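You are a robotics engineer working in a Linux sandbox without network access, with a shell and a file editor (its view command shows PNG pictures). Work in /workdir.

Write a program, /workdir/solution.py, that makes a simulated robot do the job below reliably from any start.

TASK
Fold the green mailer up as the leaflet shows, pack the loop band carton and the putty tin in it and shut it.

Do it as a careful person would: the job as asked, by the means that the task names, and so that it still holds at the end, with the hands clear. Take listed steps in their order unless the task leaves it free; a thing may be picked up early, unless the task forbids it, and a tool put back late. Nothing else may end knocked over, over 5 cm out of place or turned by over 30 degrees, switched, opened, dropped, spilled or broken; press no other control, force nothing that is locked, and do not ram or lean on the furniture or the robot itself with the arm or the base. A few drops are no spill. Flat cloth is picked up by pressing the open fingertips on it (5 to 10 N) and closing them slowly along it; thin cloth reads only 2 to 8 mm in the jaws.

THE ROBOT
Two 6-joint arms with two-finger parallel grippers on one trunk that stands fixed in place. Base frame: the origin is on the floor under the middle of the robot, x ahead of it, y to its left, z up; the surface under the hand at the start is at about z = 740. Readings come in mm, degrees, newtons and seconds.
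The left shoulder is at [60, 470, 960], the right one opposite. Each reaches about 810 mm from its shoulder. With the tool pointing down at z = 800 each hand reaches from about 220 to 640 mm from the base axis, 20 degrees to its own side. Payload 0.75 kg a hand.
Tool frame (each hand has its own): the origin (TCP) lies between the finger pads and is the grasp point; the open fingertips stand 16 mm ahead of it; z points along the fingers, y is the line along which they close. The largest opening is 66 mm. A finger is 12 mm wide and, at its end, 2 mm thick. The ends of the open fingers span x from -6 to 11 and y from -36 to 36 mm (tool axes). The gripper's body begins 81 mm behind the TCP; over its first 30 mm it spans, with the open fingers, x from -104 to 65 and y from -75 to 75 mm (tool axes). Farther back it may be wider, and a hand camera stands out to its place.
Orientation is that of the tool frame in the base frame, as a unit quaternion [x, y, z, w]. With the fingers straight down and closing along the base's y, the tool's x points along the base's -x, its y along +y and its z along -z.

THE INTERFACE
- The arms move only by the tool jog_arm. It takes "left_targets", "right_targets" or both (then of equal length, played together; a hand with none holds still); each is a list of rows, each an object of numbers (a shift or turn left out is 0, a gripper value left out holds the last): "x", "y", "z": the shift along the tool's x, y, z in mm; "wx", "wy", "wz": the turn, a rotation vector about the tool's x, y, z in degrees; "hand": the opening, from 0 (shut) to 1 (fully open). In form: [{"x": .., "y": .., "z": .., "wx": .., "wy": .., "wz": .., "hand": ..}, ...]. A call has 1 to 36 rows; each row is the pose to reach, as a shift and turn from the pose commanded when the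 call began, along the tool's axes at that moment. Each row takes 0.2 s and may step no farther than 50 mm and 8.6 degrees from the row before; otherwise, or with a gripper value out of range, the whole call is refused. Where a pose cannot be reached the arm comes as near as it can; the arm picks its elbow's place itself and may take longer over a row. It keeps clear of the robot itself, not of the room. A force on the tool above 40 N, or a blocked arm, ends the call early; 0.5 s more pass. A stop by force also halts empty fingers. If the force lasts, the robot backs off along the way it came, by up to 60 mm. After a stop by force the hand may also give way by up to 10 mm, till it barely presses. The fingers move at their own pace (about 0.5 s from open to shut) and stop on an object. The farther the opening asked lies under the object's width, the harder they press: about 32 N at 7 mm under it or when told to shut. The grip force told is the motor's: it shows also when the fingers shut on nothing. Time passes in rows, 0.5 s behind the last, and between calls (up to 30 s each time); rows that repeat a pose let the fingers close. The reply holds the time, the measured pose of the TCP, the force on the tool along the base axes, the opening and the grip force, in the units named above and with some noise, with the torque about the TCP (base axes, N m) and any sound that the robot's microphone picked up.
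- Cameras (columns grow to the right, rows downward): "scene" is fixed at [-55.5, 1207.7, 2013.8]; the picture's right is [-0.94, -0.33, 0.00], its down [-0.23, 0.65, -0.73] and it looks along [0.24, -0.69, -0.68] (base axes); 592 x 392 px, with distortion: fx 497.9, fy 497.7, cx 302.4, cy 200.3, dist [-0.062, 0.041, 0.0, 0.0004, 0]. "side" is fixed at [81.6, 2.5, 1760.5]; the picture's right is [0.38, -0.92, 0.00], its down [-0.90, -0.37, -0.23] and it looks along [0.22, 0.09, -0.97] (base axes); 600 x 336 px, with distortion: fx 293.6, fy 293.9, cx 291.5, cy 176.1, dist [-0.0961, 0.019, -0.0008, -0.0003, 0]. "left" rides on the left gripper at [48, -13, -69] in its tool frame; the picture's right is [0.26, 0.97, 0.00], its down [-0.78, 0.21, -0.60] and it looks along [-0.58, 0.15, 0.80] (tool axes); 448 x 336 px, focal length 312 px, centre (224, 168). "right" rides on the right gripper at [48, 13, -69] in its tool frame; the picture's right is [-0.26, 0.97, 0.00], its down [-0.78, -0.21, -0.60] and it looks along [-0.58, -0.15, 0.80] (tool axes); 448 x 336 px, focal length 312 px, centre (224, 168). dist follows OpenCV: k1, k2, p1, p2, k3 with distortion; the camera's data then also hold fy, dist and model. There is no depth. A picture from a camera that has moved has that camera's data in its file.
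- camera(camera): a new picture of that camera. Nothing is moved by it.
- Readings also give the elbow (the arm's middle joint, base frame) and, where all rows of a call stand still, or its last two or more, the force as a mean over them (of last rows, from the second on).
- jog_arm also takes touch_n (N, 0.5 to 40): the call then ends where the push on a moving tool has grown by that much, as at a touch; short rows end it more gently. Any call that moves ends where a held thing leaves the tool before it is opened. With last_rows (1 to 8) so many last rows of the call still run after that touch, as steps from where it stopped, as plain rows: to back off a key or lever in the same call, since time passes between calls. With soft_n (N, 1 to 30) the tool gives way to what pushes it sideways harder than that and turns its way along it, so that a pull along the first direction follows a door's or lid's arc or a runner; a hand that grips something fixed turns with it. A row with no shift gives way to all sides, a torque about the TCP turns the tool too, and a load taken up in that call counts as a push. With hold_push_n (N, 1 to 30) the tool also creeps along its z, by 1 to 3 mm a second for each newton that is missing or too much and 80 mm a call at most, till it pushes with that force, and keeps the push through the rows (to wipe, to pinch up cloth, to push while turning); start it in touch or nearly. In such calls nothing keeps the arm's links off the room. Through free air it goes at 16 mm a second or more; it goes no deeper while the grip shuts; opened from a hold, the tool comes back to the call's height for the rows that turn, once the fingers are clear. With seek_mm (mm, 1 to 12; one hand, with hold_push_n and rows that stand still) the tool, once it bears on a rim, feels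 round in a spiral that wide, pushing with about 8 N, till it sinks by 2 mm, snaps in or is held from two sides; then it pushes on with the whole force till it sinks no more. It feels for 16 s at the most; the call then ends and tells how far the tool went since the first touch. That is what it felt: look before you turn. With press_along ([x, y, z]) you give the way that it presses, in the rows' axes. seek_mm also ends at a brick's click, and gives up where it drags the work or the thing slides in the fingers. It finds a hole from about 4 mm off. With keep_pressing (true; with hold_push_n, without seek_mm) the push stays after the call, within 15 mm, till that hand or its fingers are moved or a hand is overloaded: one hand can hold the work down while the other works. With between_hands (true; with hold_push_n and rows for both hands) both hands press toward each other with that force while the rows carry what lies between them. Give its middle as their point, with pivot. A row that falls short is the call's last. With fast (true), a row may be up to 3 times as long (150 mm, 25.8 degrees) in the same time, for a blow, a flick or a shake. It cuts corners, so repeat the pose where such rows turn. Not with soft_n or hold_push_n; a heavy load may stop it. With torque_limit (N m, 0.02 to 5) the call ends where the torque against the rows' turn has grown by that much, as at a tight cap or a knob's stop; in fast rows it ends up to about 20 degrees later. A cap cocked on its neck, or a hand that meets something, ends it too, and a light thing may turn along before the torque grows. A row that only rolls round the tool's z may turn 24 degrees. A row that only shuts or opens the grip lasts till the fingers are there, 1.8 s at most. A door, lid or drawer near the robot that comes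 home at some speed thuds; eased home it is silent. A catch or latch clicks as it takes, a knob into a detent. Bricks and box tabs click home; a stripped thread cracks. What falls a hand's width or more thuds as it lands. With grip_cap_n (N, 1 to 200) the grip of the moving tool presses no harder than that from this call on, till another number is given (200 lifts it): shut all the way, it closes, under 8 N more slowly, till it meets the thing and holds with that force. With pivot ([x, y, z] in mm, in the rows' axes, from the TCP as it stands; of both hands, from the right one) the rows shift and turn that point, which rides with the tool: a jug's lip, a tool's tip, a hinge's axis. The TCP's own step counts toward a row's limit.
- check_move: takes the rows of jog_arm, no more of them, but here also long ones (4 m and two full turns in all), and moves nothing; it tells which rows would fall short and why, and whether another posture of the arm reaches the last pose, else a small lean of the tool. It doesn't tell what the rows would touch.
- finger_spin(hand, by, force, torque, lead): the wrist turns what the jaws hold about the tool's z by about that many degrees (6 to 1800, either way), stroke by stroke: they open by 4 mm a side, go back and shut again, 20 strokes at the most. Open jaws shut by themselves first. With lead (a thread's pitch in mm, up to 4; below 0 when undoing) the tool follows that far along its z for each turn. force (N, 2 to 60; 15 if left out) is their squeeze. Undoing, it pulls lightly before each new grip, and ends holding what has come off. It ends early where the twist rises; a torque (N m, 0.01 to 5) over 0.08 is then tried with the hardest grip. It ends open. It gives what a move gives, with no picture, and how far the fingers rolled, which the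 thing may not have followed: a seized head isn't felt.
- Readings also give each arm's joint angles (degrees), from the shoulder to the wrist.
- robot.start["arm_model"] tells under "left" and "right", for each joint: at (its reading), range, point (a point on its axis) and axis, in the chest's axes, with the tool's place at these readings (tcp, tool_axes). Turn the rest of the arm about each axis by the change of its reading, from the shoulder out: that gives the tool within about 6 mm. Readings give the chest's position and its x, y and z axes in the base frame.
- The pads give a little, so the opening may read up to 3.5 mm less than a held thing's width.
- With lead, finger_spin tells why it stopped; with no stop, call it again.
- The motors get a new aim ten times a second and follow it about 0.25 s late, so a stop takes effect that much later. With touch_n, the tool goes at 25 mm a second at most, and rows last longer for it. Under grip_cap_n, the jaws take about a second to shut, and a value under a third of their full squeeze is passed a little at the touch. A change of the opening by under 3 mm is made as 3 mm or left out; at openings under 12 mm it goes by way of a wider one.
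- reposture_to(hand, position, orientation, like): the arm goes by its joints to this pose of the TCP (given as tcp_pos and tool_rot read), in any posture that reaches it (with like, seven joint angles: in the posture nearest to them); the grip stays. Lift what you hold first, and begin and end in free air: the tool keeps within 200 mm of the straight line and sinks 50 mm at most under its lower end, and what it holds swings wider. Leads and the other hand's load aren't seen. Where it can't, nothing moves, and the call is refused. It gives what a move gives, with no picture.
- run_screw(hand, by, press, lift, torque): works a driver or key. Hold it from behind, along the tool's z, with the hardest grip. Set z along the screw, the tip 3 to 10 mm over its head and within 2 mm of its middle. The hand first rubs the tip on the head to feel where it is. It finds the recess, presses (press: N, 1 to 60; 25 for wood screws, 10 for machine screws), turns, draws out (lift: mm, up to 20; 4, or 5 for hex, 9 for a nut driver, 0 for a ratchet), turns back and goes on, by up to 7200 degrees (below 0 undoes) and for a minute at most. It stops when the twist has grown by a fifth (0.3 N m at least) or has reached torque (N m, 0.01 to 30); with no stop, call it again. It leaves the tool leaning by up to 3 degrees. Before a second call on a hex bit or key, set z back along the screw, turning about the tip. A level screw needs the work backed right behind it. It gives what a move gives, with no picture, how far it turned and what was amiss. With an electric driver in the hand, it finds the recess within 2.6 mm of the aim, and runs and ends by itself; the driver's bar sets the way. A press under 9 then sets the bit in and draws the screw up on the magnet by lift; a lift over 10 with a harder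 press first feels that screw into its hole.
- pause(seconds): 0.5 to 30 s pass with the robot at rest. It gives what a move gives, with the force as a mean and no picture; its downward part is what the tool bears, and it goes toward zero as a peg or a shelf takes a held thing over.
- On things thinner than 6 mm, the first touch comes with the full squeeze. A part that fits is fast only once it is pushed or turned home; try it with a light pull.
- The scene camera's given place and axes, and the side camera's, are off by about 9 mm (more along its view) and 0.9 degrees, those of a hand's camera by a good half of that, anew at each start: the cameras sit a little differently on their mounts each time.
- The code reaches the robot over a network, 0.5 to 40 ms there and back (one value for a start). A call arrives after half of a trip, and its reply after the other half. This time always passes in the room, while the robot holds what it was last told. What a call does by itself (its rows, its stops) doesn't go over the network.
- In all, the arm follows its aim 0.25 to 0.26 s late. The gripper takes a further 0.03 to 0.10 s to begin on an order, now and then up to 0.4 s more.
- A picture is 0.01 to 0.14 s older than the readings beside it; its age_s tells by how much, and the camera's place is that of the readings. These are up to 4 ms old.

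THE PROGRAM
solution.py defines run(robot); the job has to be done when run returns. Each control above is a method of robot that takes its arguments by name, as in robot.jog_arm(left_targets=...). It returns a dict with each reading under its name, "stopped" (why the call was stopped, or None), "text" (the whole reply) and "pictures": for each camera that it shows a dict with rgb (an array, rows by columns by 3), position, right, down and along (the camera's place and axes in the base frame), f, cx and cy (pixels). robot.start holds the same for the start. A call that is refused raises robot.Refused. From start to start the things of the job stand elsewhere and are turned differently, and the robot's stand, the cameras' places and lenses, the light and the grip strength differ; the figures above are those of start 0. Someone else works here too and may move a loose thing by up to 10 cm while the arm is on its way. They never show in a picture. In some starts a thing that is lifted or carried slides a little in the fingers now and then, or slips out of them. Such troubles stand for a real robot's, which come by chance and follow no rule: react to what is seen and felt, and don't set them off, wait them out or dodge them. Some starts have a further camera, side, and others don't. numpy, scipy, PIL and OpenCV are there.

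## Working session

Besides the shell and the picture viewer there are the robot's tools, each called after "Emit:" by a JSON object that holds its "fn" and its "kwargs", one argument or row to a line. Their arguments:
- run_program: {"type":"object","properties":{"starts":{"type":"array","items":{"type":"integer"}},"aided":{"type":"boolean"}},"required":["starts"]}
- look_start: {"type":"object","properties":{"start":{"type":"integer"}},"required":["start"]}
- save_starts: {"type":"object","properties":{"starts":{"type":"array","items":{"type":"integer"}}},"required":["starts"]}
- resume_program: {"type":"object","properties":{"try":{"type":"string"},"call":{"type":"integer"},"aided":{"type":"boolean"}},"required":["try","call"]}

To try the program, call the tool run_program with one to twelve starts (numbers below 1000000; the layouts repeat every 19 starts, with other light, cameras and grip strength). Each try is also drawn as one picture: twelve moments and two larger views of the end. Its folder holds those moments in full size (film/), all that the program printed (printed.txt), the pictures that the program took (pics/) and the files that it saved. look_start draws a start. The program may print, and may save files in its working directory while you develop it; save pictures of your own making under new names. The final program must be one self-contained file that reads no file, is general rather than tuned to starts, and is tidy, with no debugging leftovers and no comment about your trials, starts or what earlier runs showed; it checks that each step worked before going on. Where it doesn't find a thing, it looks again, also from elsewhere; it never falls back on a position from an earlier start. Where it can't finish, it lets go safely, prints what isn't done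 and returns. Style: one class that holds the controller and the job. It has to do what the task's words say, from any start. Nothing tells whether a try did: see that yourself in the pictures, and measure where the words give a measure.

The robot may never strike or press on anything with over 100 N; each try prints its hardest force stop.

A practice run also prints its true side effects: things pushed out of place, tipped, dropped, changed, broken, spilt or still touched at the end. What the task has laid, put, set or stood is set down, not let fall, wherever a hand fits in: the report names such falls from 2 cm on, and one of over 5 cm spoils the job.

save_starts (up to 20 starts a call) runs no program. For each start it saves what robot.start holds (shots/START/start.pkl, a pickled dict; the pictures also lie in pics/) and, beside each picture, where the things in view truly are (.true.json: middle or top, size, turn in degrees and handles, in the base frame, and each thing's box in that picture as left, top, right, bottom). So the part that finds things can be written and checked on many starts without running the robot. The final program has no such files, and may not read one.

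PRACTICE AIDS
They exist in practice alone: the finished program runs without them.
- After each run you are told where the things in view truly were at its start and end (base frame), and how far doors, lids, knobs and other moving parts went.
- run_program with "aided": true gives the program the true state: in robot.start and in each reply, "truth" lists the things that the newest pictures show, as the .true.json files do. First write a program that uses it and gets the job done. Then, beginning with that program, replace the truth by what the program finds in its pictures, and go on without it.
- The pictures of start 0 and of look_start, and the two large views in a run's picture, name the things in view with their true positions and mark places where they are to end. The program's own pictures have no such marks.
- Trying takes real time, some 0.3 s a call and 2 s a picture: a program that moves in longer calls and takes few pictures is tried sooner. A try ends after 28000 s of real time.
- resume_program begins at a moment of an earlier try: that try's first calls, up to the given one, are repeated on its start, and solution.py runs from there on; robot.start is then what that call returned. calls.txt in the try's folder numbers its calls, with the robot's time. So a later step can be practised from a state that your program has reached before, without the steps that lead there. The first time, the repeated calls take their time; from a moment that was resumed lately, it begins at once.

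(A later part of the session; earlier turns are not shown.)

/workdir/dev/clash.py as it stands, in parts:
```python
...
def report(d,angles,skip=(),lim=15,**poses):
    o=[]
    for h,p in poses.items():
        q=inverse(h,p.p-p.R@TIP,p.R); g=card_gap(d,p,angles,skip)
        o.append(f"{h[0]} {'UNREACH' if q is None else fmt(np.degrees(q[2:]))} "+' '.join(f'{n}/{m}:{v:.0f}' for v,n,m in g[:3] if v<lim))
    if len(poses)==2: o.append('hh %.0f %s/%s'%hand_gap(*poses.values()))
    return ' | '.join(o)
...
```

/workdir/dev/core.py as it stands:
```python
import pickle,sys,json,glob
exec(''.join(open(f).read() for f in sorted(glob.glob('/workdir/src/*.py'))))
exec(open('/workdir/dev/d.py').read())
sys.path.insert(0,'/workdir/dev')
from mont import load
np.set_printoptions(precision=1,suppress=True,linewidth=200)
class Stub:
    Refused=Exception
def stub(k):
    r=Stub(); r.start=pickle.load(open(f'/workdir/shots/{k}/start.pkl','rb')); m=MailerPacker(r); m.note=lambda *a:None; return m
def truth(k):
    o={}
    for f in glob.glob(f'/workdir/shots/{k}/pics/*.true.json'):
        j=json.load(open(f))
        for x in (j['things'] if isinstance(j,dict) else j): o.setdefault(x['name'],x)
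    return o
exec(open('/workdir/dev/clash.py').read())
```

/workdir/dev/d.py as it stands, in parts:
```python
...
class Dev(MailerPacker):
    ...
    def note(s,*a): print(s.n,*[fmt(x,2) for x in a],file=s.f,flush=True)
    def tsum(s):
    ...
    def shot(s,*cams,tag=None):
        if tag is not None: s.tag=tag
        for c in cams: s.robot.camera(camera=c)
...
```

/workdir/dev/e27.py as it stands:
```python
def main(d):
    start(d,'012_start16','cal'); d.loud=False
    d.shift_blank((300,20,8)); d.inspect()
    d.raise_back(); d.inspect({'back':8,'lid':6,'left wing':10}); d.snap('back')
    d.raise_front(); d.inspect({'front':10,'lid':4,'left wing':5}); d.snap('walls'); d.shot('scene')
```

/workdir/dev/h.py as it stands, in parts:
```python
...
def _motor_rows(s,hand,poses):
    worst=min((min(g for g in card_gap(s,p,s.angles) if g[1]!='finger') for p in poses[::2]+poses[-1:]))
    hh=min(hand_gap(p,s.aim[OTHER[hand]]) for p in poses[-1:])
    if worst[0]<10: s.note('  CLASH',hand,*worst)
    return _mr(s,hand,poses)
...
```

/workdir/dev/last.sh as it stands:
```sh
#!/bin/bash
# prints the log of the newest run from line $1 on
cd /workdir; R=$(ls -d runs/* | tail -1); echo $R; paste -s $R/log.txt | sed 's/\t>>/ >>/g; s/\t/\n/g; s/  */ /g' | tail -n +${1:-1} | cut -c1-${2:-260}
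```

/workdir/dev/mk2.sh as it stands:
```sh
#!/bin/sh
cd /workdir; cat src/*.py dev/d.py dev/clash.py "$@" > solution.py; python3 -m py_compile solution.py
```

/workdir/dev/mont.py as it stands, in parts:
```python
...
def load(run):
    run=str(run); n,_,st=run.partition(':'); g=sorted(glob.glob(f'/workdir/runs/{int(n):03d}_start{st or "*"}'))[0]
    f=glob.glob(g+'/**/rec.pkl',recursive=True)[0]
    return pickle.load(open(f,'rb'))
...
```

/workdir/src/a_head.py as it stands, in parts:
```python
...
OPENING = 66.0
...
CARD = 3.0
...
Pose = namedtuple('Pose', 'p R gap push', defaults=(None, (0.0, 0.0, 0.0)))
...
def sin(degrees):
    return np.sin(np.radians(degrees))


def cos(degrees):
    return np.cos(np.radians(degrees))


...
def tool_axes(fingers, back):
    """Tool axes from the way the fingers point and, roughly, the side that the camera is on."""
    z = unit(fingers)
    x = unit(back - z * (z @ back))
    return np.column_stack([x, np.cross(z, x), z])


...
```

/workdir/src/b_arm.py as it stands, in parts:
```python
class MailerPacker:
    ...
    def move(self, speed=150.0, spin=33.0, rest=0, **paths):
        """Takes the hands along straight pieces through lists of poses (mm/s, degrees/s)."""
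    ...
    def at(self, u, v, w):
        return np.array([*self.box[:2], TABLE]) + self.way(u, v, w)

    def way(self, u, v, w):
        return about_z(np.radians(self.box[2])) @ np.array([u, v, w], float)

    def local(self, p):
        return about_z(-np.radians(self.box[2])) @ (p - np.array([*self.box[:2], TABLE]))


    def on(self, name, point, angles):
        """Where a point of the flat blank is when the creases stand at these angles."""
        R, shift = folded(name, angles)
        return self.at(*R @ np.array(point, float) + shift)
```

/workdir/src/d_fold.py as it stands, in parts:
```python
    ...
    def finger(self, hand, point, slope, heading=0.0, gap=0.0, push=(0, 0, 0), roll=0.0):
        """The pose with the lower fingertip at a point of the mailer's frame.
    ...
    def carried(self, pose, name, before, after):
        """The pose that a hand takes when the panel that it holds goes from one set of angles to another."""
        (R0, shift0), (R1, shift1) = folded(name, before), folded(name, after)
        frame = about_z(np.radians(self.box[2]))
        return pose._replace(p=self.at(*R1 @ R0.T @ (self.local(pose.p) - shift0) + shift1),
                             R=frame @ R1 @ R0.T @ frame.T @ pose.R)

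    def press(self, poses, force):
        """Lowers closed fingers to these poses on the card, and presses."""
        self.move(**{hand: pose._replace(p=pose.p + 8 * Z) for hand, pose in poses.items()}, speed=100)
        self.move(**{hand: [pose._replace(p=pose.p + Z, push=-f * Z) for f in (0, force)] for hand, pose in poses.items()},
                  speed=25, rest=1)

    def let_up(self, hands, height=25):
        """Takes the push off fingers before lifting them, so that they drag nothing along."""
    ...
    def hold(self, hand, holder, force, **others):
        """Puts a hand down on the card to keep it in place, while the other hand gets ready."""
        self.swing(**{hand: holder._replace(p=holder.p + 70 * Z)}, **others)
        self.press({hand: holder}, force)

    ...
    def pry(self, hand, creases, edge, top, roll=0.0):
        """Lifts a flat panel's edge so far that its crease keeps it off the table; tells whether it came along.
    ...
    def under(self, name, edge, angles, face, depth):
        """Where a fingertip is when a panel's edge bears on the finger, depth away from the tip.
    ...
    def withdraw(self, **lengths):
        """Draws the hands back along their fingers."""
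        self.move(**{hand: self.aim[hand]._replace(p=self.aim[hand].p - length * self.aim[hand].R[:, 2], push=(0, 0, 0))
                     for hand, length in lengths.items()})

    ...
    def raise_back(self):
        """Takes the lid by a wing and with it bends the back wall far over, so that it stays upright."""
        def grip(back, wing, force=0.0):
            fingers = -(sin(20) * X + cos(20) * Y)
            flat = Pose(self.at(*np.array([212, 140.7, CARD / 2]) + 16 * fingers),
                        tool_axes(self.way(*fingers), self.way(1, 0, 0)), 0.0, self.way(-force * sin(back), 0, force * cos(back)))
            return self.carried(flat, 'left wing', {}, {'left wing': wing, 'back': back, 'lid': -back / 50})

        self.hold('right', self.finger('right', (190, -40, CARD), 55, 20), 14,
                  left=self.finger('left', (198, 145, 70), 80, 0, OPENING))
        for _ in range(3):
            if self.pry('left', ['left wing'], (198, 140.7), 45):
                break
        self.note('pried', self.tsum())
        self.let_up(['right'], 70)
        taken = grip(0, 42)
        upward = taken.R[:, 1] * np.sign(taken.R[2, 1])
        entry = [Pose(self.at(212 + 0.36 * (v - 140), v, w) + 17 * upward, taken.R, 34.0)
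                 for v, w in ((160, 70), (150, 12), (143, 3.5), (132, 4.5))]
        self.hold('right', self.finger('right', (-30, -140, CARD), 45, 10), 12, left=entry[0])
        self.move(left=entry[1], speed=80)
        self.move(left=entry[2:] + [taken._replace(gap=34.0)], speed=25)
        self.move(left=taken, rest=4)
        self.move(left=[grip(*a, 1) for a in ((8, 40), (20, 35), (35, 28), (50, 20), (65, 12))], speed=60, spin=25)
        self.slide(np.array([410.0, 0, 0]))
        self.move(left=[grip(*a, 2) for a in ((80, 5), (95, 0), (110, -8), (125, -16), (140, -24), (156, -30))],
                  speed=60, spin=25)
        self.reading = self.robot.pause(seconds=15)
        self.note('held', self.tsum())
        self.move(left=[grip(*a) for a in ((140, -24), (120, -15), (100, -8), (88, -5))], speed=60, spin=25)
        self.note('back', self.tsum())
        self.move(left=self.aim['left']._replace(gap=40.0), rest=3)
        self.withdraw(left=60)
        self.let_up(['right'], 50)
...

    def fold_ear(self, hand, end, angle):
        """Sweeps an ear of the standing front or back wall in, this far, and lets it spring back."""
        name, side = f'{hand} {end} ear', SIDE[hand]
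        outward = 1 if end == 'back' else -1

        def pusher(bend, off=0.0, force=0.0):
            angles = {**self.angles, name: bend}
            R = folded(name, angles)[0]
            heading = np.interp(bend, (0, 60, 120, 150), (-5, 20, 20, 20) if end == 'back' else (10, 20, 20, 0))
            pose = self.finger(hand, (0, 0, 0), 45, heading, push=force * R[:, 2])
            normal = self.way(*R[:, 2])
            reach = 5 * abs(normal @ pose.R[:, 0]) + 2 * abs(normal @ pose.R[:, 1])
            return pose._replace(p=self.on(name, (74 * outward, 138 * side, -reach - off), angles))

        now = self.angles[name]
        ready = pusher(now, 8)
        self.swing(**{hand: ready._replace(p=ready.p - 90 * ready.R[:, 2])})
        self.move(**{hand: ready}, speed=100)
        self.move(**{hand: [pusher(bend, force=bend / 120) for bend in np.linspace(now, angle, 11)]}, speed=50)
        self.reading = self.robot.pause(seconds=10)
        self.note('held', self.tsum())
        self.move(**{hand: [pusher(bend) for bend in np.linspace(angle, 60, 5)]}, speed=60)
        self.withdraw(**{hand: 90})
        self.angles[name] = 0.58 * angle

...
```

Emit:
{"fn": "resume_program", "kwargs": {
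  "try": "012_start16",
  "call": 39,
  "aided": true
}}

```text
start 16: the program ran to its end; ended at 225 s after 74 calls; force stops 0; side effects: none; picture: runs/040_start16/film.png
truly, at the start (base frame, mm): green mailer middle [311.0, -11.0, 741.0], turned -88.0 degrees; loop band carton middle [234.0, 358.0, 749.0], turned -5.0 degrees; green mailer inside top [315.0, -11.0, 743.0], turned -88.0 degrees; putty tin middle [430.0, -255.0, 749.0], turned 87.0 degrees; green mailer right outer wall middle [314.0, -141.0, 741.0], turned to 0.0 degrees (shut 90.0, open 0.0); green mailer right back ear middle [406.0, -131.0, 741.0], turned to 0.0 degrees (shut 90.0, open 0.0); green mailer right wall top middle [315.0, -176.0, 741.0], turned to 0.0 degrees (shut 90.0, open 0.0); green mailer back wall middle [404.0, -8.0, 741.0], turned to -0.0 degrees (shut 90.0, open 0.0); green mailer right inner wall middle [316.0, -210.0, 741.0], turned to 0.0 degrees (shut 90.0, open 0.0); green mailer right front ear middle [222.0, -136.0, 741.0], turned to -0.0 degrees (shut 90.0, open 0.0); green mailer front wall middle [218.0, -13.0, 741.0], turned to 0.0 degrees (shut 90.0, open 0.0); green mailer left outer wall middle [307.0, 119.0, 741.0], turned to 0.0 degrees (shut 90.0, open 0.0); green mailer left wall top middle [306.0, 154.0, 741.0], turned to 0.0 degrees (shut 90.0, open 0.0); green mailer left back ear middle [399.0, 114.0, 741.0], turned to 0.0 degrees (shut 90.0, open 0.0); green mailer left inner wall middle [305.0, 188.0, 741.0], turned to 0.0 degrees (shut 90.0, open 0.0); green mailer right lid wing middle [499.0, -116.0, 741.0], turned to 0.0 degrees (shut 90.0, open 0.0)
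truly, at the end (base frame, mm): green mailer middle [479.0, -3.0, 741.0], turned -110.0 degrees; loop band carton middle [234.0, 358.0, 749.0], turned -5.0 degrees; green mailer inside top [483.0, -5.0, 743.0], turned -110.0 degrees; putty tin middle [433.0, -261.0, 749.0], turned 86.0 degrees; green mailer right front ear middle [356.0, -89.0, 758.0], turned to -0.2 degrees (shut 90.0, open 0.0); green mailer right inner wall middle [412.0, -191.0, 742.0], turned to -0.1 degrees (shut 90.0, open 0.0); green mailer left front ear middle [439.0, 141.0, 758.0], turned to 0.0 degrees (shut 90.0, open 0.0); green mailer right wall top middle [424.0, -158.0, 742.0], turned to 0.1 degrees (shut 90.0, open 0.0); green mailer front wall middle [397.0, 26.0, 759.0], turned to 33.9 degrees (shut 90.0, open 0.0); green mailer right lid wing middle [523.0, -136.0, 863.0], turned to 1.1 degrees (shut 90.0, open 0.0); green mailer right outer wall middle [435.0, -126.0, 742.0], turned to 0.0 degrees (shut 90.0, open 0.0); green mailer right back ear middle [503.0, -142.0, 771.0], turned to -1.0 degrees (shut 90.0, open 0.0); green mailer tuck flap middle [575.0, -38.0, 948.0], turned to 0.1 degrees (shut 90.0, open 0.0); green mailer lid middle [561.0, -32.0, 862.0], turned to 3.3 degrees (shut 90.0, open 0.0); green mailer left outer wall middle [523.0, 119.0, 742.0], turned to 0.0 degrees (shut 90.0, open 0.0); green mailer left wall top middle [535.0, 152.0, 742.0], turned to 0.0 degrees (shut 90.0, open 0.0)
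truly, parts that move: green mailer right outer wall turns from 90 (shut) to 0 (open) degrees: 0 at the start, -0.1 to 2.1 on the way, 0 at the end; green mailer right back ear turns from 90 (shut) to 0 (open) degrees: 0 at the start, -12.3 to 1.4 on the way, -1 at the end; green mailer right wall top turns from 90 (shut) to 0 (open) degrees: 0 at the start, 0 to 0.6 on the way, 0.1 at the end; green mailer back wall turns from 90 (shut) to 0 (open) degrees: -0 at the start, -0 to 82.9 on the way, 76.6 at the end; green mailer right inner wall turns from 90 (shut) to 0 (open) degrees: 0 at the start, -0.1 to 0 on the way, -0.1 at the end; green mailer right front ear turns from 90 (shut) to 0 (open) degrees: -0 at the start, -0.2 to 1.8 on the way, -0.2 at the end; green mailer front wall turns from 90 (shut) to 0 (open) degrees: 0 at the start, 0 to 65.3 on the way, 33.9 at the end; green mailer left outer wall turns from 90 (shut) to 0 (open) degrees: 0 at the start, -0.1 to 0 on the way, 0 at the end
```

```bash
cd /workdir && bash dev/last.sh
```

```text
runs/040_start16
47 LOC 309.72,14.35,5.95 vs 305.00,10.00,6.00 share 0.71 
56 chink 4.00 @305,11,742 y6 t0
59 pry 3.85 0.23,-0.48,-0.70 @305,11,742 y6 t0 LLW:45.2
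60 pried @305,11,742 y6 t0 LLW:18.3
71 held @404,-1,741 y-1 t0 LBE:-12.3 LLW:-27.6 RBE:-12.3
72 back @404,-1,741 y0 t0 LLW:-4.7
78 LOC 409.65,4.44,-0.68 vs 405.00,0.00,-1.00 share 0.79 BW=81.1~0.6(82.7) L=3.9~1.1(1.9) LLW=-4.0~1.4(-4.7)
78 SNAP back
79 CLASH right 2.87 housing right wing
80 CLASH right 7.46 housing right wing
86 chink 3.00 @406,0,741 y-1 t0 BW:82.2
88 CLASH right 8.71 housing right wing
89 pry 7.30 10.96,5.92,1.30 @409,0,741 y-2 t0 BW:81.6 FW:12.6 L:2.1
89 CLASH right 8.71 housing right wing
95 chink 3.00 @409,0,741 y-2 t0 BW:81.5 FW:14.4 L:2.1
97 CLASH right 8.71 housing right wing
98 pry 16.04 0.37,2.63,-7.28 @411,0,742 y-3 t0 BW:81.3 FW:49 L:2.2
98 CLASH right 8.71 housing right wing
99 pried @411,0,741 y-3 t0 BW:81.3 FW:21.9 L:2.2
99 CLASH right 3.54 housing right wing
102 CLASH left 7.69 rail stand
106 held @478,-4,741 y-19 t0 BW:76.8 FW:63.9 L:3.3
112 LOC 418.01,6.02,-0.81 vs 479.00,-3.00,-20.00 share 0.06 FW=83.6~1.5(33.9) BW=78.9~1.9(76.6) L=3.2~3.3(3.3) LLW=-4.0~5.0(-4.7)
112 SNAP walls
```

```bash
cd /workdir && python3 dev/rd.py 040_start16 66-73 left; python3 dev/rd.py 040_start16 100-106 left; python3 dev/rd.py 040_start16 100-106 right; cat dev/rd.py | head -20; ls runs/040_start16/film
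```

```text
exec(open('/workdir/dev/core.py').read())
rec=load(sys.argv[1]); a,b=map(int,sys.argv[2].split('-')); h=sys.argv[3]; d=stub(16)
for r in rec:
    if a<=r['n']<=b and 'aim' in r:
        d.reading=r['reply']; d.errors=r['errors']; d.box=r['box']; p=d.pose(h); A=Pose(*r['aim'][h]); B=about_z(-np.radians(d.box[2]))
        print(r['n'],'aim',fmt(d.local(A.p)),'g',fmt(A.gap),'push',fmt(B@A.push,1),'err',fmt(B@(p.p-A.p),1),'rot',fmt(B@rotvec(p.R@A.R.T),1),'F',fmt(B@r['reply'][h+'_ft_force']),'gap',p.gap,r['reply'][h+'_finger_force'],(r['reply']['stopped'] or '')[:50],[l[:80] for l in r['reply']['text'].split('\n') if 'sound' in l or 'heard' in l])
00_52s.png
01_64s.png
02_75s.png
03_81s.png
04_100s.png
05_112s.png
06_136s.png
07_154s.png
08_171s.png
09_181s.png
10_215s.png
11_225s.pngTraceback (most recent call last):
  File "/workdir/dev/rd.py", line 2, in <module>
    rec=load(sys.argv[1]); a,b=map(int,sys.argv[2].split('-')); h=sys.argv[3]; d=stub(16)
  File "/workdir/dev/mont.py", line 4, in load
    run=str(run); n,_,st=run.partition(':'); g=sorted(glob.glob(f'/workdir/runs/{int(n):03d}_start{st or "*"}'))[0]
                                                                                 ~~~^^^
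ValueError: invalid literal for int() with base 10: '040_start16'
Traceback (most recent call last):
  File "/workdir/dev/rd.py", line 2, in <module>
    rec=load(sys.argv[1]); a,b=map(int,sys.argv[2].split('-')); h=sys.argv[3]; d=stub(16)
  File "/workdir/dev/mont.py", line 4, in load
    run=str(run); n,_,st=run.partition(':'); g=sorted(glob.glob(f'/workdir/runs/{int(n):03d}_start{st or "*"}'))[0]
                                                                                 ~~~^^^
ValueError: invalid literal for int() with base 10: '040_start16'
Traceback (most recent call last):
  File "/workdir/dev/rd.py", line 2, in <module>
    rec=load(sys.argv[1]); a,b=map(int,sys.argv[2].split('-')); h=sys.argv[3]; d=stub(16)
  File "/workdir/dev/mont.py", line 4, in load
    run=str(run); n,_,st=run.partition(':'); g=sorted(glob.glob(f'/workdir/runs/{int(n):03d}_start{st or "*"}'))[0]
                                                                                 ~~~^^^
ValueError: invalid literal for int() with base 10: '040_start16'
```

View /workdir/runs/040_start16/film.png

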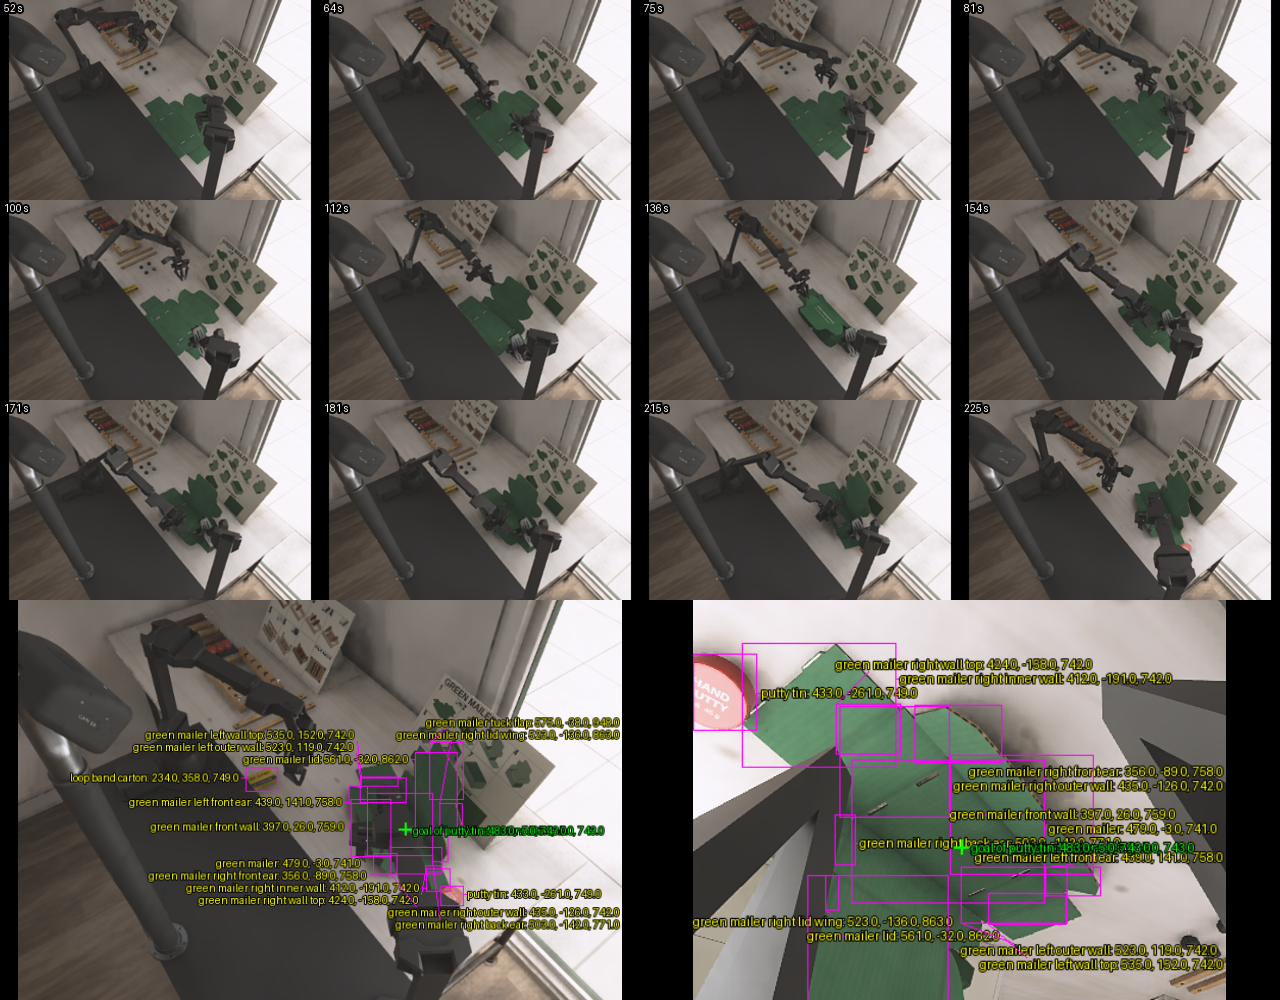

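```bash
cd /workdir && python3 dev/rd.py 40 66-73 left; python3 dev/rd.py 40 100-106 left; python3 dev/rd.py 40 100-106 right; python3 - <<'E'
exec(open('/workdir/dev/core.py').read())
rec=load(40)
for r in rec:
    if r['n'] in (68,69,70,71,72,103,104,105):
        print(r['n'],r['kind'],[(x['name'][13:],x.get('now'),x['centre']) for x in r['reply'].get('truth',[]) if x['name'] in('green mailer','green mailer back wall','green mailer lid','green mailer front wall','green mailer left lid wing','green mailer left back ear')])
E
```

```text
66 aim 207,116,27 g 34 push 0.0,0.0,0.0 err 0.6,1.4,-1.2 rot 0.0,-0.1,-0.1 F 17,-6,-10 gap 33.8 0.2  []
67 aim 207,116,27 g 0 push 0.0,0.0,0.0 err -0.4,-0.9,-0.2 rot -0.2,-0.0,-0.1 F 10,-4,-0 gap 1.9 33.0  []
68 aim 117,125,136 g 0 push -0.9,0.0,0.4 err 3.1,2.3,-2.0 rot 0.4,0.4,0.3 F 10,-4,-9 gap 1.9 32.6  []
69 aim 228,87,136 g 0 push -0.9,0.0,0.4 err 1.8,1.7,-1.7 rot 0.2,0.8,0.3 F -11,5,4 gap 1.9 33.3  []
70 aim -60,121,82 g 0 push -0.8,0.0,-1.8 err 6.3,1.9,8.8 rot -1.0,-1.5,-0.1 F 2,6,5 gap 2.1 33.1  []
72 aim 72,126,146 g 0 push 0.0,0.0,0.0 err 0.0,-0.6,0.1 rot -0.2,-0.7,-0.2 F -10,2,5 gap 1.9 33.1  []
73 aim 72,126,146 g 40 push 0.0,0.0,0.0 err 0.4,0.3,-0.9 rot 0.1,-0.2,-0.3 F -10,2,3 gap 39.9 0.1  []
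100 aim -107,-20,43 g 66 push 0.0,0.0,0.0 err 1.1,-1.3,0.9 rot -0.1,0.1,0.2 F 7,-16,-6 gap 65.9 0.0  []
101 aim -107,-20,43 g 66 push 0.0,0.0,0.0 err 1.1,-1.3,1.1 rot -0.1,0.1,0.1 F 6,-14,-6 gap 65.9 0.0  []
102 aim -107,-20,43 g 66 push 0.0,0.0,0.0 err 1.2,-1.3,1.2 rot -0.3,0.1,0.0 F 7,-14,-6 gap 65.9 0.0  []
103 aim -114,-20,9 g 36 push 0.0,0.0,0.0 err 2.3,-0.6,1.6 rot -0.3,-0.2,0.2 F 2,-3,5 gap 36.1 0.4  []
104 aim -64,-20,56 g 36 push 2.0,0.0,0.3 err -5.5,1.0,-3.7 rot 0.6,0.5,-0.5 F -11,17,0 gap 36.8 1.8  []
105 aim 2,-20,30 g 36 push 1.8,0.0,-4.1 err -3.7,1.8,-6.7 rot 0.8,0.7,-0.3 F -12,16,2 gap 36.5 1.1  []
100 aim -21,-85,29 g 0 push 0.0,0.0,0.0 err 1.6,0.5,0.7 rot 0.3,0.0,-0.1 F 7,6,-9 gap 0.0 25.4  []
101 aim 18,-125,11 g 0 push 0.0,0.0,0.0 err 1.6,0.2,-0.0 rot 0.2,0.3,-0.2 F -9,-4,4 gap 0.0 25.7  []
102 aim 18,-125,4 g 0 push 0.0,0.0,-16.0 err 1.5,-0.2,-0.2 rot -0.3,-0.2,0.3 F -4,-2,20 gap 0.0 25.5  []
103 aim 18,-125,4 g 0 push 0.0,0.0,-16.0 err 1.6,-0.2,-0.2 rot -0.3,-0.3,0.3 F -3,-2,21 gap 0.0 26.2  []
104 aim 18,-125,4 g 0 push 0.0,0.0,-16.0 err 2.8,0.2,0.5 rot -0.0,-0.3,0.1 F -1,-1,19 gap 0.0 25.7  []
105 aim 18,-125,4 g 0 push 0.0,0.0,-16.0 err 3.6,-0.5,0.3 rot -0.2,-0.3,-0.0 F -2,-0,19 gap 0.0 25.8  []
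68 jog_arm [('', None, [299.0, 13.0, 744.0]), ('left lid wing', 9.8, [406.0, 137.0, 853.0]), ('left back ear', 0.0, [360.0, 145.0, 772.0]), ('lid', 11.5, [425.0, 29.0, 848.0]), ('front wall', 0.0, [207.0, -1.0, 744.0]), ('back wall', 51.8, [379.0, 24.0, 769.0])]
69 jog_arm [('', None, [395.0, 1.0, 745.0]), ('left lid wing', 10.2, [516.0, 111.0, 854.0]), ('left back ear', 0.0, [471.0, 125.0, 773.0]), ('lid', 9.7, [523.0, 1.0, 848.0]), ('front wall', 0.0, [302.0, -1.0, 745.0]), ('back wall', 52.5, [476.0, 3.0, 770.0])]
70 jog_arm [('', None, [404.0, -1.0, 741.0]), ('left lid wing', -26.9, [368.0, 107.0, 817.0]), ('left back ear', -4.3, [445.0, 121.0, 763.0])]
71 pause [('', None, [404.0, -1.0, 741.0]), ('left lid wing', -27.6, [366.0, 107.0, 815.0]), ('left back ear', -12.3, [447.0, 120.0, 765.0])]
72 jog_arm [('', None, [404.0, -1.0, 741.0]), ('left lid wing', -4.7, [475.0, 109.0, 865.0]), ('left back ear', -1.0, [469.0, 121.0, 772.0]), ('lid', 1.5, [472.0, -1.0, 864.0])]
103 jog_arm [('', None, [411.0, 0.0, 741.0]), ('front wall', 19.2, [320.0, 5.0, 752.0]), ('back wall', 81.2, [477.0, -3.0, 773.0]), ('lid', 2.2, [489.0, -4.0, 863.0])]
104 jog_arm [('', None, [414.0, 1.0, 746.0]), ('front wall', 53.5, [334.0, 5.0, 773.0]), ('back wall', 81.2, [481.0, -5.0, 776.0]), ('lid', 2.2, [493.0, -9.0, 867.0]), ('left back ear', -1.0, [489.0, 117.0, 780.0])]
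105 jog_arm [('', None, [471.0, -2.0, 741.0]), ('front wall', 65.3, [400.0, 21.0, 770.0]), ('back wall', 77.0, [536.0, -23.0, 772.0]), ('lid', 3.3, [553.0, -28.0, 862.0]), ('left back ear', -1.0, [574.0, 94.0, 771.0])]
```

```bash
cd /workdir && cut -c1-200 runs/039_start16/log.txt | grep -v CLASH | tail -22; python3 dev/rd.py 39 150-200 left | cut -c1-120 | tail -16
```

```text
137 clamped @396,2,742 y-4 t0 BW:73.8 FW:87.3 LBE:78.4 LFE:89.5 LLW:13.3
144 chink 5.00 @397,2,742 y-4 t0 BW:73.8 FW:87.5 LBE:78.3 LFE:89.5
147 pry 3.74 0.31,-2.30,0.22 @397,2,742 y-4 t0 BW:73.8 FW:87.5 LBE:78.3 LFE:89.5 LIW:9 LLW:13.3 LOW:48.2 LWT:9.9
148 pried @397,2,742 y-4 t0 BW:73.8 FW:87.5 LBE:78.3 LFE:89.5 LLW:13.3 LOW:19.7
150 roll 4,8,45,0,0,0 @397,2,742 y-4 t0 BW:73.8 FW:87.5 LBE:78.3 LFE:89.5 LOW:14.7
152 roll 15,18,45,0,0,1 @397,2,742 y-4 t0 BW:73.8 FW:87.5 LBE:78.3 LFE:89.5 LOW:24.5
154 roll 30,28,48,0,0,1 @397,2,741 y-4 t0 BW:73.8 FW:87.5 LBE:78.3 LFE:89.5 LIW:6.4 LLW:13.3 LOW:37.8 LWT:6.8
156 roll 50,38,62,0,0,1.50 @397,2,741 y-4 t0 BW:73.8 FW:87.5 LBE:78.3 LFE:89.5 LIW:11.1 LLW:13.3 LOW:56.2 LWT:15.5
158 roll 68,50,78,12,0,2 @397,2,742 y-4 t1 FW:88.3 L:5.5 LBE:86.7 LFE:89.5 LIW:7.1 LLW:13.3 LOW:82.3 LWT:11.6
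160 roll 82,65,86,26,0,2 @397,2,741 y-4 t0 BW:70.5 FW:87.5 L:5.5 LBE:94.8 LFE:90.1 LIW:12.3 LLW:13.3 LOW:90.4 LWT:35.3
162 roll 89,80,90,30,0,2.50 @397,2,741 y-4 t0 BW:70.6 FW:87.5 L:5.5 LBE:98.7 LFE:91.7 LIW:28.6 LLW:13.3 LOW:90.5 LWT:51.3
164 roll 89,80,90,30,56,2.50 @398,2,741 y-4 t0 BW:70.9 FW:87.5 L:5.5 LBE:87.6 LFE:89.5 LIW:31.1 LLW:13.3 LOW:84.9 LWT:53.7
166 roll 90,105,90,30,52,3 @398,2,741 y-4 t0 BW:71.1 FW:87.5 L:5.5 LBE:92.1 LFE:89.5 LIW:75.1 LLW:13.3 LOW:89.2 LWT:35.2
168 roll 90,130,90,30,36,3 @398,1,741 y-5 t0 BW:71.4 FW:87 L:5.5 LBE:93.6 LFE:110.5 LIW:94.1 LLW:13.3 LOW:91 LWT:25.7
170 roll 90,155,90,30,22,2 @400,0,741 y-5 t0 BW:71.6 FW:87 L:5.5 LBE:92.3 LFE:106.8 LIW:105.3 LLW:13.3 LOW:90.9 LWT:17.8
172 roll 90,180,90,30,10,0 @400,0,741 y-5 t0 BW:71.9 FW:87.2 L:5.5 LBE:91.2 LFE:92.5 LIW:107.7 LLW:13.3 LOW:90.4 LWT:16.6
174 pinched @400,0,741 y-5 t0 BW:72.4 FW:87.2 L:5.5 LBE:91.1 LFE:91.1 LIW:109.1 LLW:13.3 LOW:90.4 LWT:16.8
177 (90, 180) l -45,95,95 e 3.6,-2.8,-2.3 F 1,-0,-1 g30  @394,6,742 y-1 t0 BW:72.4 FW:86.9 LBE:78.8 LFE:89.5 LIW:66.4 LLW:13.3 LOW:61.9 LWT:28.2
182 LOC 403.03,14.07,-1.72 vs 397.00,10.00,-2.00 share 0.77 FW=80.4~0.3(81.4) BW=71.6~0.8(72.3) L=7.1~1.5(5.7) LFE=90.7~3.4(89.5) LBE=89.6~3.9(78.4) LOW=87.4~1.7(51.0) LWT=89.9~4.0(26.4) LIW=89.9~4.0(
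154 aim -5,184,70 g 0 push -0.0,-0.8,0.5 err 3.0,2.2,0.8 rot -0.4,-0.4,0.6 F -1,2,-6 gap 0.0 25.3  []
156 aim -5,144,94 g 0 push 0.0,-1.5,0.1 err 2.8,-0.6,4.7 rot -0.6,-0.6,0.1 F -3,3,-0 gap 0.0 25.7  []
158 aim -5,105,101 g 0 push 0.0,-1.8,-0.9 err 1.8,-1.1,1.3 rot -0.2,-0.0,0.1 F -7,8,1 gap 0.0 25.4  []
160 aim -5,73,92 g 0 push -0.0,-1.1,-1.7 err 3.7,4.6,-1.4 rot 0.4,0.5,0.5 F -8,13,3 gap 0.0 25.3  []
162 aim -5,58,79 g 0 push -0.0,-0.5,-2.5 err 5.1,6.5,-0.3 rot 0.3,0.1,0.7 F -7,13,4 gap 0.0 25.5  []
164 aim -5,86,79 g 56 push -0.0,-0.5,-2.5 err 0.9,-3.0,3.0 rot -0.8,-0.1,0.2 F 9,-13,-2 gap 56.3 0.1  []
166 aim -5,81,60 g 52 push 0.0,0.8,-2.9 err 0.6,0.1,-0.5 rot 0.3,0.2,0.1 F -7,9,7 gap 53.1 0.1  []
168 aim -5,80,44 g 36 push 0.0,1.9,-2.3 err 4.8,0.3,11.1 rot -0.1,-0.7,0.2 F -11,13,22 gap 37.4 5.3  []
170 aim -5,85,32 g 22 push 0.0,1.8,-0.8 err 8.0,-4.5,22.3 rot -0.7,-1.7,-0.1 F -9,3,33 gap 33.0 33.0  []
172 aim -5,95,26 g 10 push 0.0,0.0,0.0 err 7.8,-12.5,28.6 rot -2.7,-2.3,0.2 F -1,-3,18 gap 30.4 27.0  []
174 aim -5,95,26 g 0 push 0.0,0.0,0.0 err 7.9,-11.7,28.7 rot -2.6,-2.3,0.3 F -2,0,18 gap 29.2 29.1  []
175 aim -5,95,26 g 30 push 0.0,0.0,0.0 err 5.6,-12.5,24.3 rot -2.6,-2.2,0.1 F 2,-6,13 gap 33.6 27.6  []
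177 aim -41,92,93 g 30 push 0.0,0.0,0.0 err 0.1,0.0,0.1 rot 0.0,-0.0,0.0 F 1,-0,-1 gap 29.6 0.1  []
178 aim -41,92,93 g 30 push 0.0,0.0,0.0 err 0.3,-0.1,0.3 rot -0.1,-0.1,-0.0 F 1,-1,-1 gap 29.8 0.6  []
179 aim -41,92,93 g 30 push 0.0,0.0,0.0 err 0.4,-0.1,0.4 rot -0.1,-0.1,-0.0 F 0,-1,-2 gap 29.8 0.2  []
180 aim -149,150,201 g 66 push 0.0,0.0,0.0 err 0.4,-1.5,1.0 rot -0.1,-0.2,0.3 F 6,-9,-2 gap 65.9 0.1  []
```

```bash
cd /workdir && cat > dev/t1.py <<'E'
exec(open('/workdir/dev/core.py').read())
d=stub(16); d.box=np.array([410.,0,0])
def pusher(angle,v,roll,slope=70):
    tip = d.under('front', (-124.1, v), {'front': angle}, 68, 11)
    return d.finger('left', np.append(tip[:2], max(tip[2], 2.0)), slope, 90, 36, (0,0,0), roll)
H=d.finger('right', (15, -88, CARD), 45, 0)
for v,roll in ((-40,180),(-50,180),(-50,10),(-50,20),(-50,-10)):
  for a in (15,70,115,135):
    print(v,roll,a,report(d,{'back':88,'front':a},skip=('front','floor','table','right wall'),lim=12,left=pusher(a,v,roll),right=H).replace('housing/right wing','h/w'))
def grip(back,wing):
    fingers = -(sin(20) * X + cos(20) * Y)
    flat = Pose(d.at(*np.array([212, 140.7, CARD / 2]) + 16 * fingers),tool_axes(d.way(*fingers), d.way(1, 0, 0)), 0.0)
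    return d.carried(flat, 'left wing', {}, {'left wing': wing, 'back': back, 'lid': -back / 50})
for a in (142,165):
  for sl in (60,70):
    H=d.finger('right', d.local(d.on('back',(112,-60,0),{'back':a})), sl, 0)
    print(a,sl,report(d,{'back':a,'left wing':-30},skip=('left wing','back','lid'),lim=25,left=grip(a,-30),right=H))
E
python3 dev/t1.py
```

```text
-40 180 15 l 64,-22,58,-8  | r 98,77,38,-33 h/w:8 | hh 62 housing/cam
-40 180 70 l 57,-21,64,-14  | r 98,77,38,-33 h/w:8 | hh 64 housing/cam
-40 180 115 l 49,-19,67,-20  | r 98,77,38,-33 cam/right front ear:6 h/w:8 | hh 38 housing/rail
-40 180 135 l 45,-19,67,-21  | r 98,77,38,-33 h/w:8 cam/right front ear:12 | hh 21 housing/rail
-50 180 15 l 60,-22,60,-8  | r 98,77,38,-33 h/w:8 | hh 63 housing/cam
-50 180 70 l 53,-20,66,-15  | r 98,77,38,-33 h/w:8 | hh 57 finger/cam
-50 180 115 l 43,-19,70,-20  | r 98,77,38,-33 cam/right front ear:6 h/w:8 | hh 34 housing/motor
-50 180 135 l 39,-19,71,-22  | r 98,77,38,-33 h/w:8 cam/right front ear:12 | hh 21 housing/rail
-50 10 15 l 63,-22,59,162  | r 98,77,38,-33 h/w:8 | hh 60 cam/cam
-50 10 70 l 56,-20,65,155  | r 98,77,38,-33 h/w:8 | hh 45 cam/cam
-50 10 115 l 48,-19,68,150  | r 98,77,38,-33 cam/right front ear:6 h/w:8 | hh 27 cam/rail
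-50 10 135 l 44,-19,68,148  | r 98,77,38,-33 h/w:8 cam/right front ear:12 | hh 11 cam/rail
-50 20 15 l 63,-22,59,152  | r 98,77,38,-33 h/w:8 | hh 57 rail/cam
-50 20 70 l 56,-20,65,145  | r 98,77,38,-33 h/w:8 | hh 48 cam/cam
-50 20 115 l 47,-19,68,140  | r 98,77,38,-33 cam/right front ear:6 h/w:8 | hh 31 finger/rail
-50 20 135 l 43,-19,68,138  | r 98,77,38,-33 h/w:8 cam/right front ear:12 | hh 18 cam/rail
-50 -10 15 l 63,-22,59,-178  | r 98,77,38,-33 h/w:8 | hh 44 cam/cam
-50 -10 70 l 57,-20,65,175  | r 98,77,38,-33 h/w:8 | hh 47 cam/rail
-50 -10 115 l 48,-19,67,170  | r 98,77,38,-33 cam/right front ear:6 h/w:8 | hh 11 cam/rail
-50 -10 135 l 44,-19,68,169  | r 98,77,38,-33 h/w:8 cam/right front ear:12 | hh 10 cam/rail
142 60 l 116,83,48,-4  | r 86,38,39,11 cam/right wing:0 finger/right wing:8 finger/right back ear:16 | hh 178 finger/rail
142 70 l 116,83,48,-4  | r 78,21,46,29 cam/right wing:8 finger/right wing:12 cam/lid:17 | hh 158 finger/rail
165 60 l 132,123,42,-59  | r 88,41,36,9 finger/right wing:13 finger/right back ear:18 finger/floor:23 | hh 195 finger/rail
165 70 l 132,123,42,-59  | r 81,22,43,28 finger/right wing:17 finger/right back ear:23 | hh 175 finger/rail
```

```bash
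cd /workdir && python3 - <<'E'
s=open('src/d_fold.py').read()
a=s.index("        self.move(left=[grip(*a, 2) for a in ((80, 5)"); b=s.index("    def fold_ear(")
new='''        self.move(left=[grip(*a, 2) for a in ((80, 5), (95, 0), (110, -8), (125, -16), (145, -28))], speed=60, spin=25)
        self.let_up(['right'], 40)
        self.withdraw(right=60)
        self.move(right=[presser(140, off=90), presser(140, off=15)])
        self.move(right=[presser(140), presser(140, 4)], speed=30)
        self.move(left=[grip(back, -30, 1) for back in (152, 159, 166)],
                  right=[presser(back, 10) for back in (148, 156, 164)], speed=20, rest=2)
        self.note('crushed', self.tsum())
        self.shot('side')
        self.reading = self.robot.pause(seconds=15)
        self.move(left=[grip(back, -30, 1) for back in (159, 150, 140)],
                  right=[presser(156, 4), presser(148), presser(140, off=15)], speed=30)
        self.move(right=presser(140, off=60))
        self.withdraw(right=110)
        self.move(left=[grip(*a) for a in ((120, -15), (100, -8), (88, -5))], speed=60, spin=25)
        self.note('back', self.tsum())
        self.move(left=self.aim['left']._replace(gap=40.0), rest=3)
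        self.withdraw(left=60)
        self.angles.update({'back': 88, 'left wing': -3})

    def raise_front(self):
        def pusher(angle, force=0.0, off=0.0):
            tip = self.under('front', (-124.1, -50), {'front': angle}, 68, 11) - off * X
            slant = np.interp(angle, (40, 90, 135), (80, 110, 165))
            push = force * np.array([sin(slant), 0, cos(slant)])
            return self.finger('left', np.append(tip[:2], max(tip[2], 2.0)), 70, 90, 36, push, 180)

        self.hold('right', self.finger('right', (-25, -85, CARD), 45), 14,
                  left=self.finger('left', (-128, -30, 70), 80, 90, OPENING, roll=180))
        for _ in range(3):
            if self.pry('left', ['front'], (-124.1, -30), 45, 180):
                break
        self.note('pried', self.tsum())
        self.let_up(['right'])
        self.press({'right': self.finger('right', (15, -88, CARD), 45)}, 18)
        held = self.aim['right']
        self.move(left=pusher(15, off=12), speed=80)
        sweep = [(15, 0), (15, 2), (30, 3), (45, 4), (60, 4), (75, 4), (90, 4.5), (105, 5), (120, 5.5), (135, 7)]
        self.move(left=[pusher(*stop) for stop in sweep], speed=30,
                  right=[held._replace(push=held.push - pusher(*stop).push * [1, 1, 0]) for stop in sweep])
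        self.note('swept', self.tsum())
        self.let_up(['right'], 15)
        self.withdraw(right=60)
        self.move(left=[pusher(angle, 10) for angle in (145, 155, 164)], speed=20, rest=2)
        self.note('crushed', self.tsum())
        self.shot('side')
        self.reading = self.robot.pause(seconds=15)
        self.move(left=[pusher(150, 4), pusher(135, 2)] + [pusher(angle) for angle in (120, 105, 90, 75, 65)], speed=40)
        self.withdraw(left=50)
        self.angles['front'] = 92

'''
s=s[:a]+new+s[b:]
s=s.replace("""        self.hold('right', self.finger('right', (190, -40, CARD), 55, 20), 14,""","""        def presser(back, force=0.0, off=0.0):
            tip = self.local(self.on('back', (114, -60, -1 - off), {'back': back}))
            return self.finger('right', tip, 65, -30, push=-force * Z)

        self.hold('right', self.finger('right', (190, -40, CARD), 55, 20), 14,""")
open('src/d_fold.py','w').write(s)
E
sed -i 's/if worst\[0\]<10/if worst[0]<2/' dev/h.py; sh dev/mk2.sh dev/h.py dev/e27.py
```

```text
(no output)
```

Emit:
{"fn": "resume_program", "kwargs": {
  "try": "012_start16",
  "call": 39,
  "aided": true
}}

```text
start 16: the program ran to its end; ended at 240 s after 85 calls; force stops 0; side effects: none; picture: runs/041_start16/film.png
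truly, at the start (base frame, mm): green mailer middle [311.0, -11.0, 741.0], turned -88.0 degrees; loop band carton middle [234.0, 358.0, 749.0], turned -5.0 degrees; green mailer inside top [315.0, -11.0, 743.0], turned -88.0 degrees; putty tin middle [430.0, -255.0, 749.0], turned 87.0 degrees; green mailer right outer wall middle [314.0, -141.0, 741.0], turned to 0.0 degrees (shut 90.0, open 0.0); green mailer right back ear middle [406.0, -131.0, 741.0], turned to 0.0 degrees (shut 90.0, open 0.0); green mailer right wall top middle [315.0, -176.0, 741.0], turned to 0.0 degrees (shut 90.0, open 0.0); green mailer back wall middle [404.0, -8.0, 741.0], turned to -0.0 degrees (shut 90.0, open 0.0); green mailer right inner wall middle [316.0, -210.0, 741.0], turned to 0.0 degrees (shut 90.0, open 0.0); green mailer right front ear middle [222.0, -136.0, 741.0], turned to -0.0 degrees (shut 90.0, open 0.0); green mailer front wall middle [218.0, -13.0, 741.0], turned to 0.0 degrees (shut 90.0, open 0.0); green mailer left outer wall middle [307.0, 119.0, 741.0], turned to 0.0 degrees (shut 90.0, open 0.0); green mailer left wall top middle [306.0, 154.0, 741.0], turned to 0.0 degrees (shut 90.0, open 0.0); green mailer left back ear middle [399.0, 114.0, 741.0], turned to 0.0 degrees (shut 90.0, open 0.0); green mailer left inner wall middle [305.0, 188.0, 741.0], turned to 0.0 degrees (shut 90.0, open 0.0); green mailer right lid wing middle [499.0, -116.0, 741.0], turned to 0.0 degrees (shut 90.0, open 0.0)
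truly, at the end (base frame, mm): green mailer middle [411.0, 18.0, 741.0], turned -91.0 degrees; loop band carton middle [234.0, 358.0, 749.0], turned -5.0 degrees; green mailer inside top [415.0, 18.0, 743.0], turned -91.0 degrees; putty tin middle [429.0, -266.0, 749.0], turned 88.0 degrees; green mailer right front ear middle [334.0, -102.0, 769.0], turned to -12.9 degrees (shut 90.0, open 0.0); green mailer left front ear middle [337.0, 141.0, 769.0], turned to -12.9 degrees (shut 90.0, open 0.0); green mailer right lid wing middle [463.0, -93.0, 865.0], turned to 0.0 degrees (shut 90.0, open 0.0); green mailer left lid wing middle [468.0, 128.0, 865.0], turned to -5.2 degrees (shut 90.0, open 0.0); green mailer tuck flap middle [455.0, 17.0, 951.0], turned to 0.1 degrees (shut 90.0, open 0.0); green mailer front wall middle [341.0, 19.0, 772.0], turned to 74.6 degrees (shut 90.0, open 0.0); green mailer right wall top middle [409.0, -147.0, 742.0], turned to 0.2 degrees (shut 90.0, open 0.0); green mailer right outer wall middle [409.0, -112.0, 742.0], turned to 0.2 degrees (shut 90.0, open 0.0); green mailer right inner wall middle [408.0, -181.0, 742.0], turned to -0.1 degrees (shut 90.0, open 0.0); green mailer left wall top middle [414.0, 183.0, 742.0], turned to -0.0 degrees (shut 90.0, open 0.0); green mailer left outer wall middle [413.0, 148.0, 742.0], turned to 0.1 degrees (shut 90.0, open 0.0); green mailer left inner wall middle [414.0, 217.0, 742.0], turned to -0.0 degrees (shut 90.0, open 0.0)
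truly, parts that move: green mailer right outer wall turns from 90 (shut) to 0 (open) degrees: 0 at the start, -0.1 to 1.6 on the way, 0.2 at the end; green mailer right back ear turns from 90 (shut) to 0 (open) degrees: 0 at the start, -70.4 to 1.4 on the way, -39.4 at the end; green mailer right wall top turns from 90 (shut) to 0 (open) degrees: 0 at the start, 0 to 0.6 on the way, 0.2 at the end; green mailer back wall turns from 90 (shut) to 0 (open) degrees: -0 at the start, -0 to 160.1 on the way, 91.2 at the end; green mailer right inner wall turns from 90 (shut) to 0 (open) degrees: 0 at the start, -0.1 to 0 on the way, -0.1 at the end; green mailer right front ear turns from 90 (shut) to 0 (open) degrees: -0 at the start, -27.8 to 1.6 on the way, -12.9 at the end; green mailer front wall turns from 90 (shut) to 0 (open) degrees: 0 at the start, 0 to 148.3 on the way, 74.6 at the end; green mailer left outer wall turns from 90 (shut) to 0 (open) degrees: 0 at the start, -0.1 to 0.4 on the way, 0.1 at the end
```

```bash
cd /workdir && bash dev/last.sh
```

```text
runs/041_start16
47 LOC 310.18,13.80,6.19 vs 305.00,10.00,6.00 share 0.71 
55 chink 3.00 @305,10,742 y6 t0
58 pry 3.90 -0.16,-0.94,-0.51 @305,9,742 y6 t0 LLW:45.8
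59 pried @305,9,742 y6 t0 LLW:18.7
74 crushed @404,-6,741 y-2 t0 BW:149.2 L:19.5 LBE:-27.8 LLW:-24.1 RBE:-27.8
80 back @401,-2,742 y0 t0 BW:83.7 L:3 LBE:-40.3 LLW:-5.6 RBE:-39.7
85 LOC 390.67,23.30,-2.01 vs 386.00,19.00,-2.00 share 0.52 BW=78.3~2.8(83.7) L=-2.1~4.7(5.3) LLW=-3.0~10.0(-5.2)
85 SNAP back
94 chink 4.00 @387,19,741 y-3 t0 BW:95.1 L:5.3 RBE:-39.6
97 pry 6.02 11.86,4.66,1.47 @390,19,741 y-4 t0 BW:95 FW:10.7 L:5.3 RBE:-39.6
103 chink 3.00 @390,19,741 y-4 t0 BW:94.9 FW:13.2 L:5.3 RBE:-39.6
106 pry 14.94 1.34,2.57,-5.88 @391,19,742 y-4 t0 BW:94.9 FW:50.2 L:5.3 RBE:-39.6
107 pried @391,19,741 y-4 t0 BW:94.9 FW:22.2 L:5.3 RBE:-39.6
110 CLASH left -3.84 rail stand
112 l -113,-50,12 e 8.9,6.4,8.6 F 0,1,-0 g36 @392,19,741 y-4 t0 BW:92.2 FW:22.2 L:5.3 RBE:-39.6
113 swept @392,20,741 y-4 t0 BW:92.2 FW:128.4 L:5.3 LLW:-5.2 RBE:-39.6
116 crushed @405,17,741 y-2 t0 BW:91.7 FW:143.2 L:5.3 LFE:-12.7 RBE:-39.5 RFE:-12.7
123 LOC 416.21,22.37,-0.80 vs 411.00,18.00,-1.00 share 0.73 FW=74.3~0.3(74.6) BW=90.2~0.8(91.2) L=6.4~1.3(5.3) LLW=-4.2~1.4(-5.2)
123 SNAP walls
```

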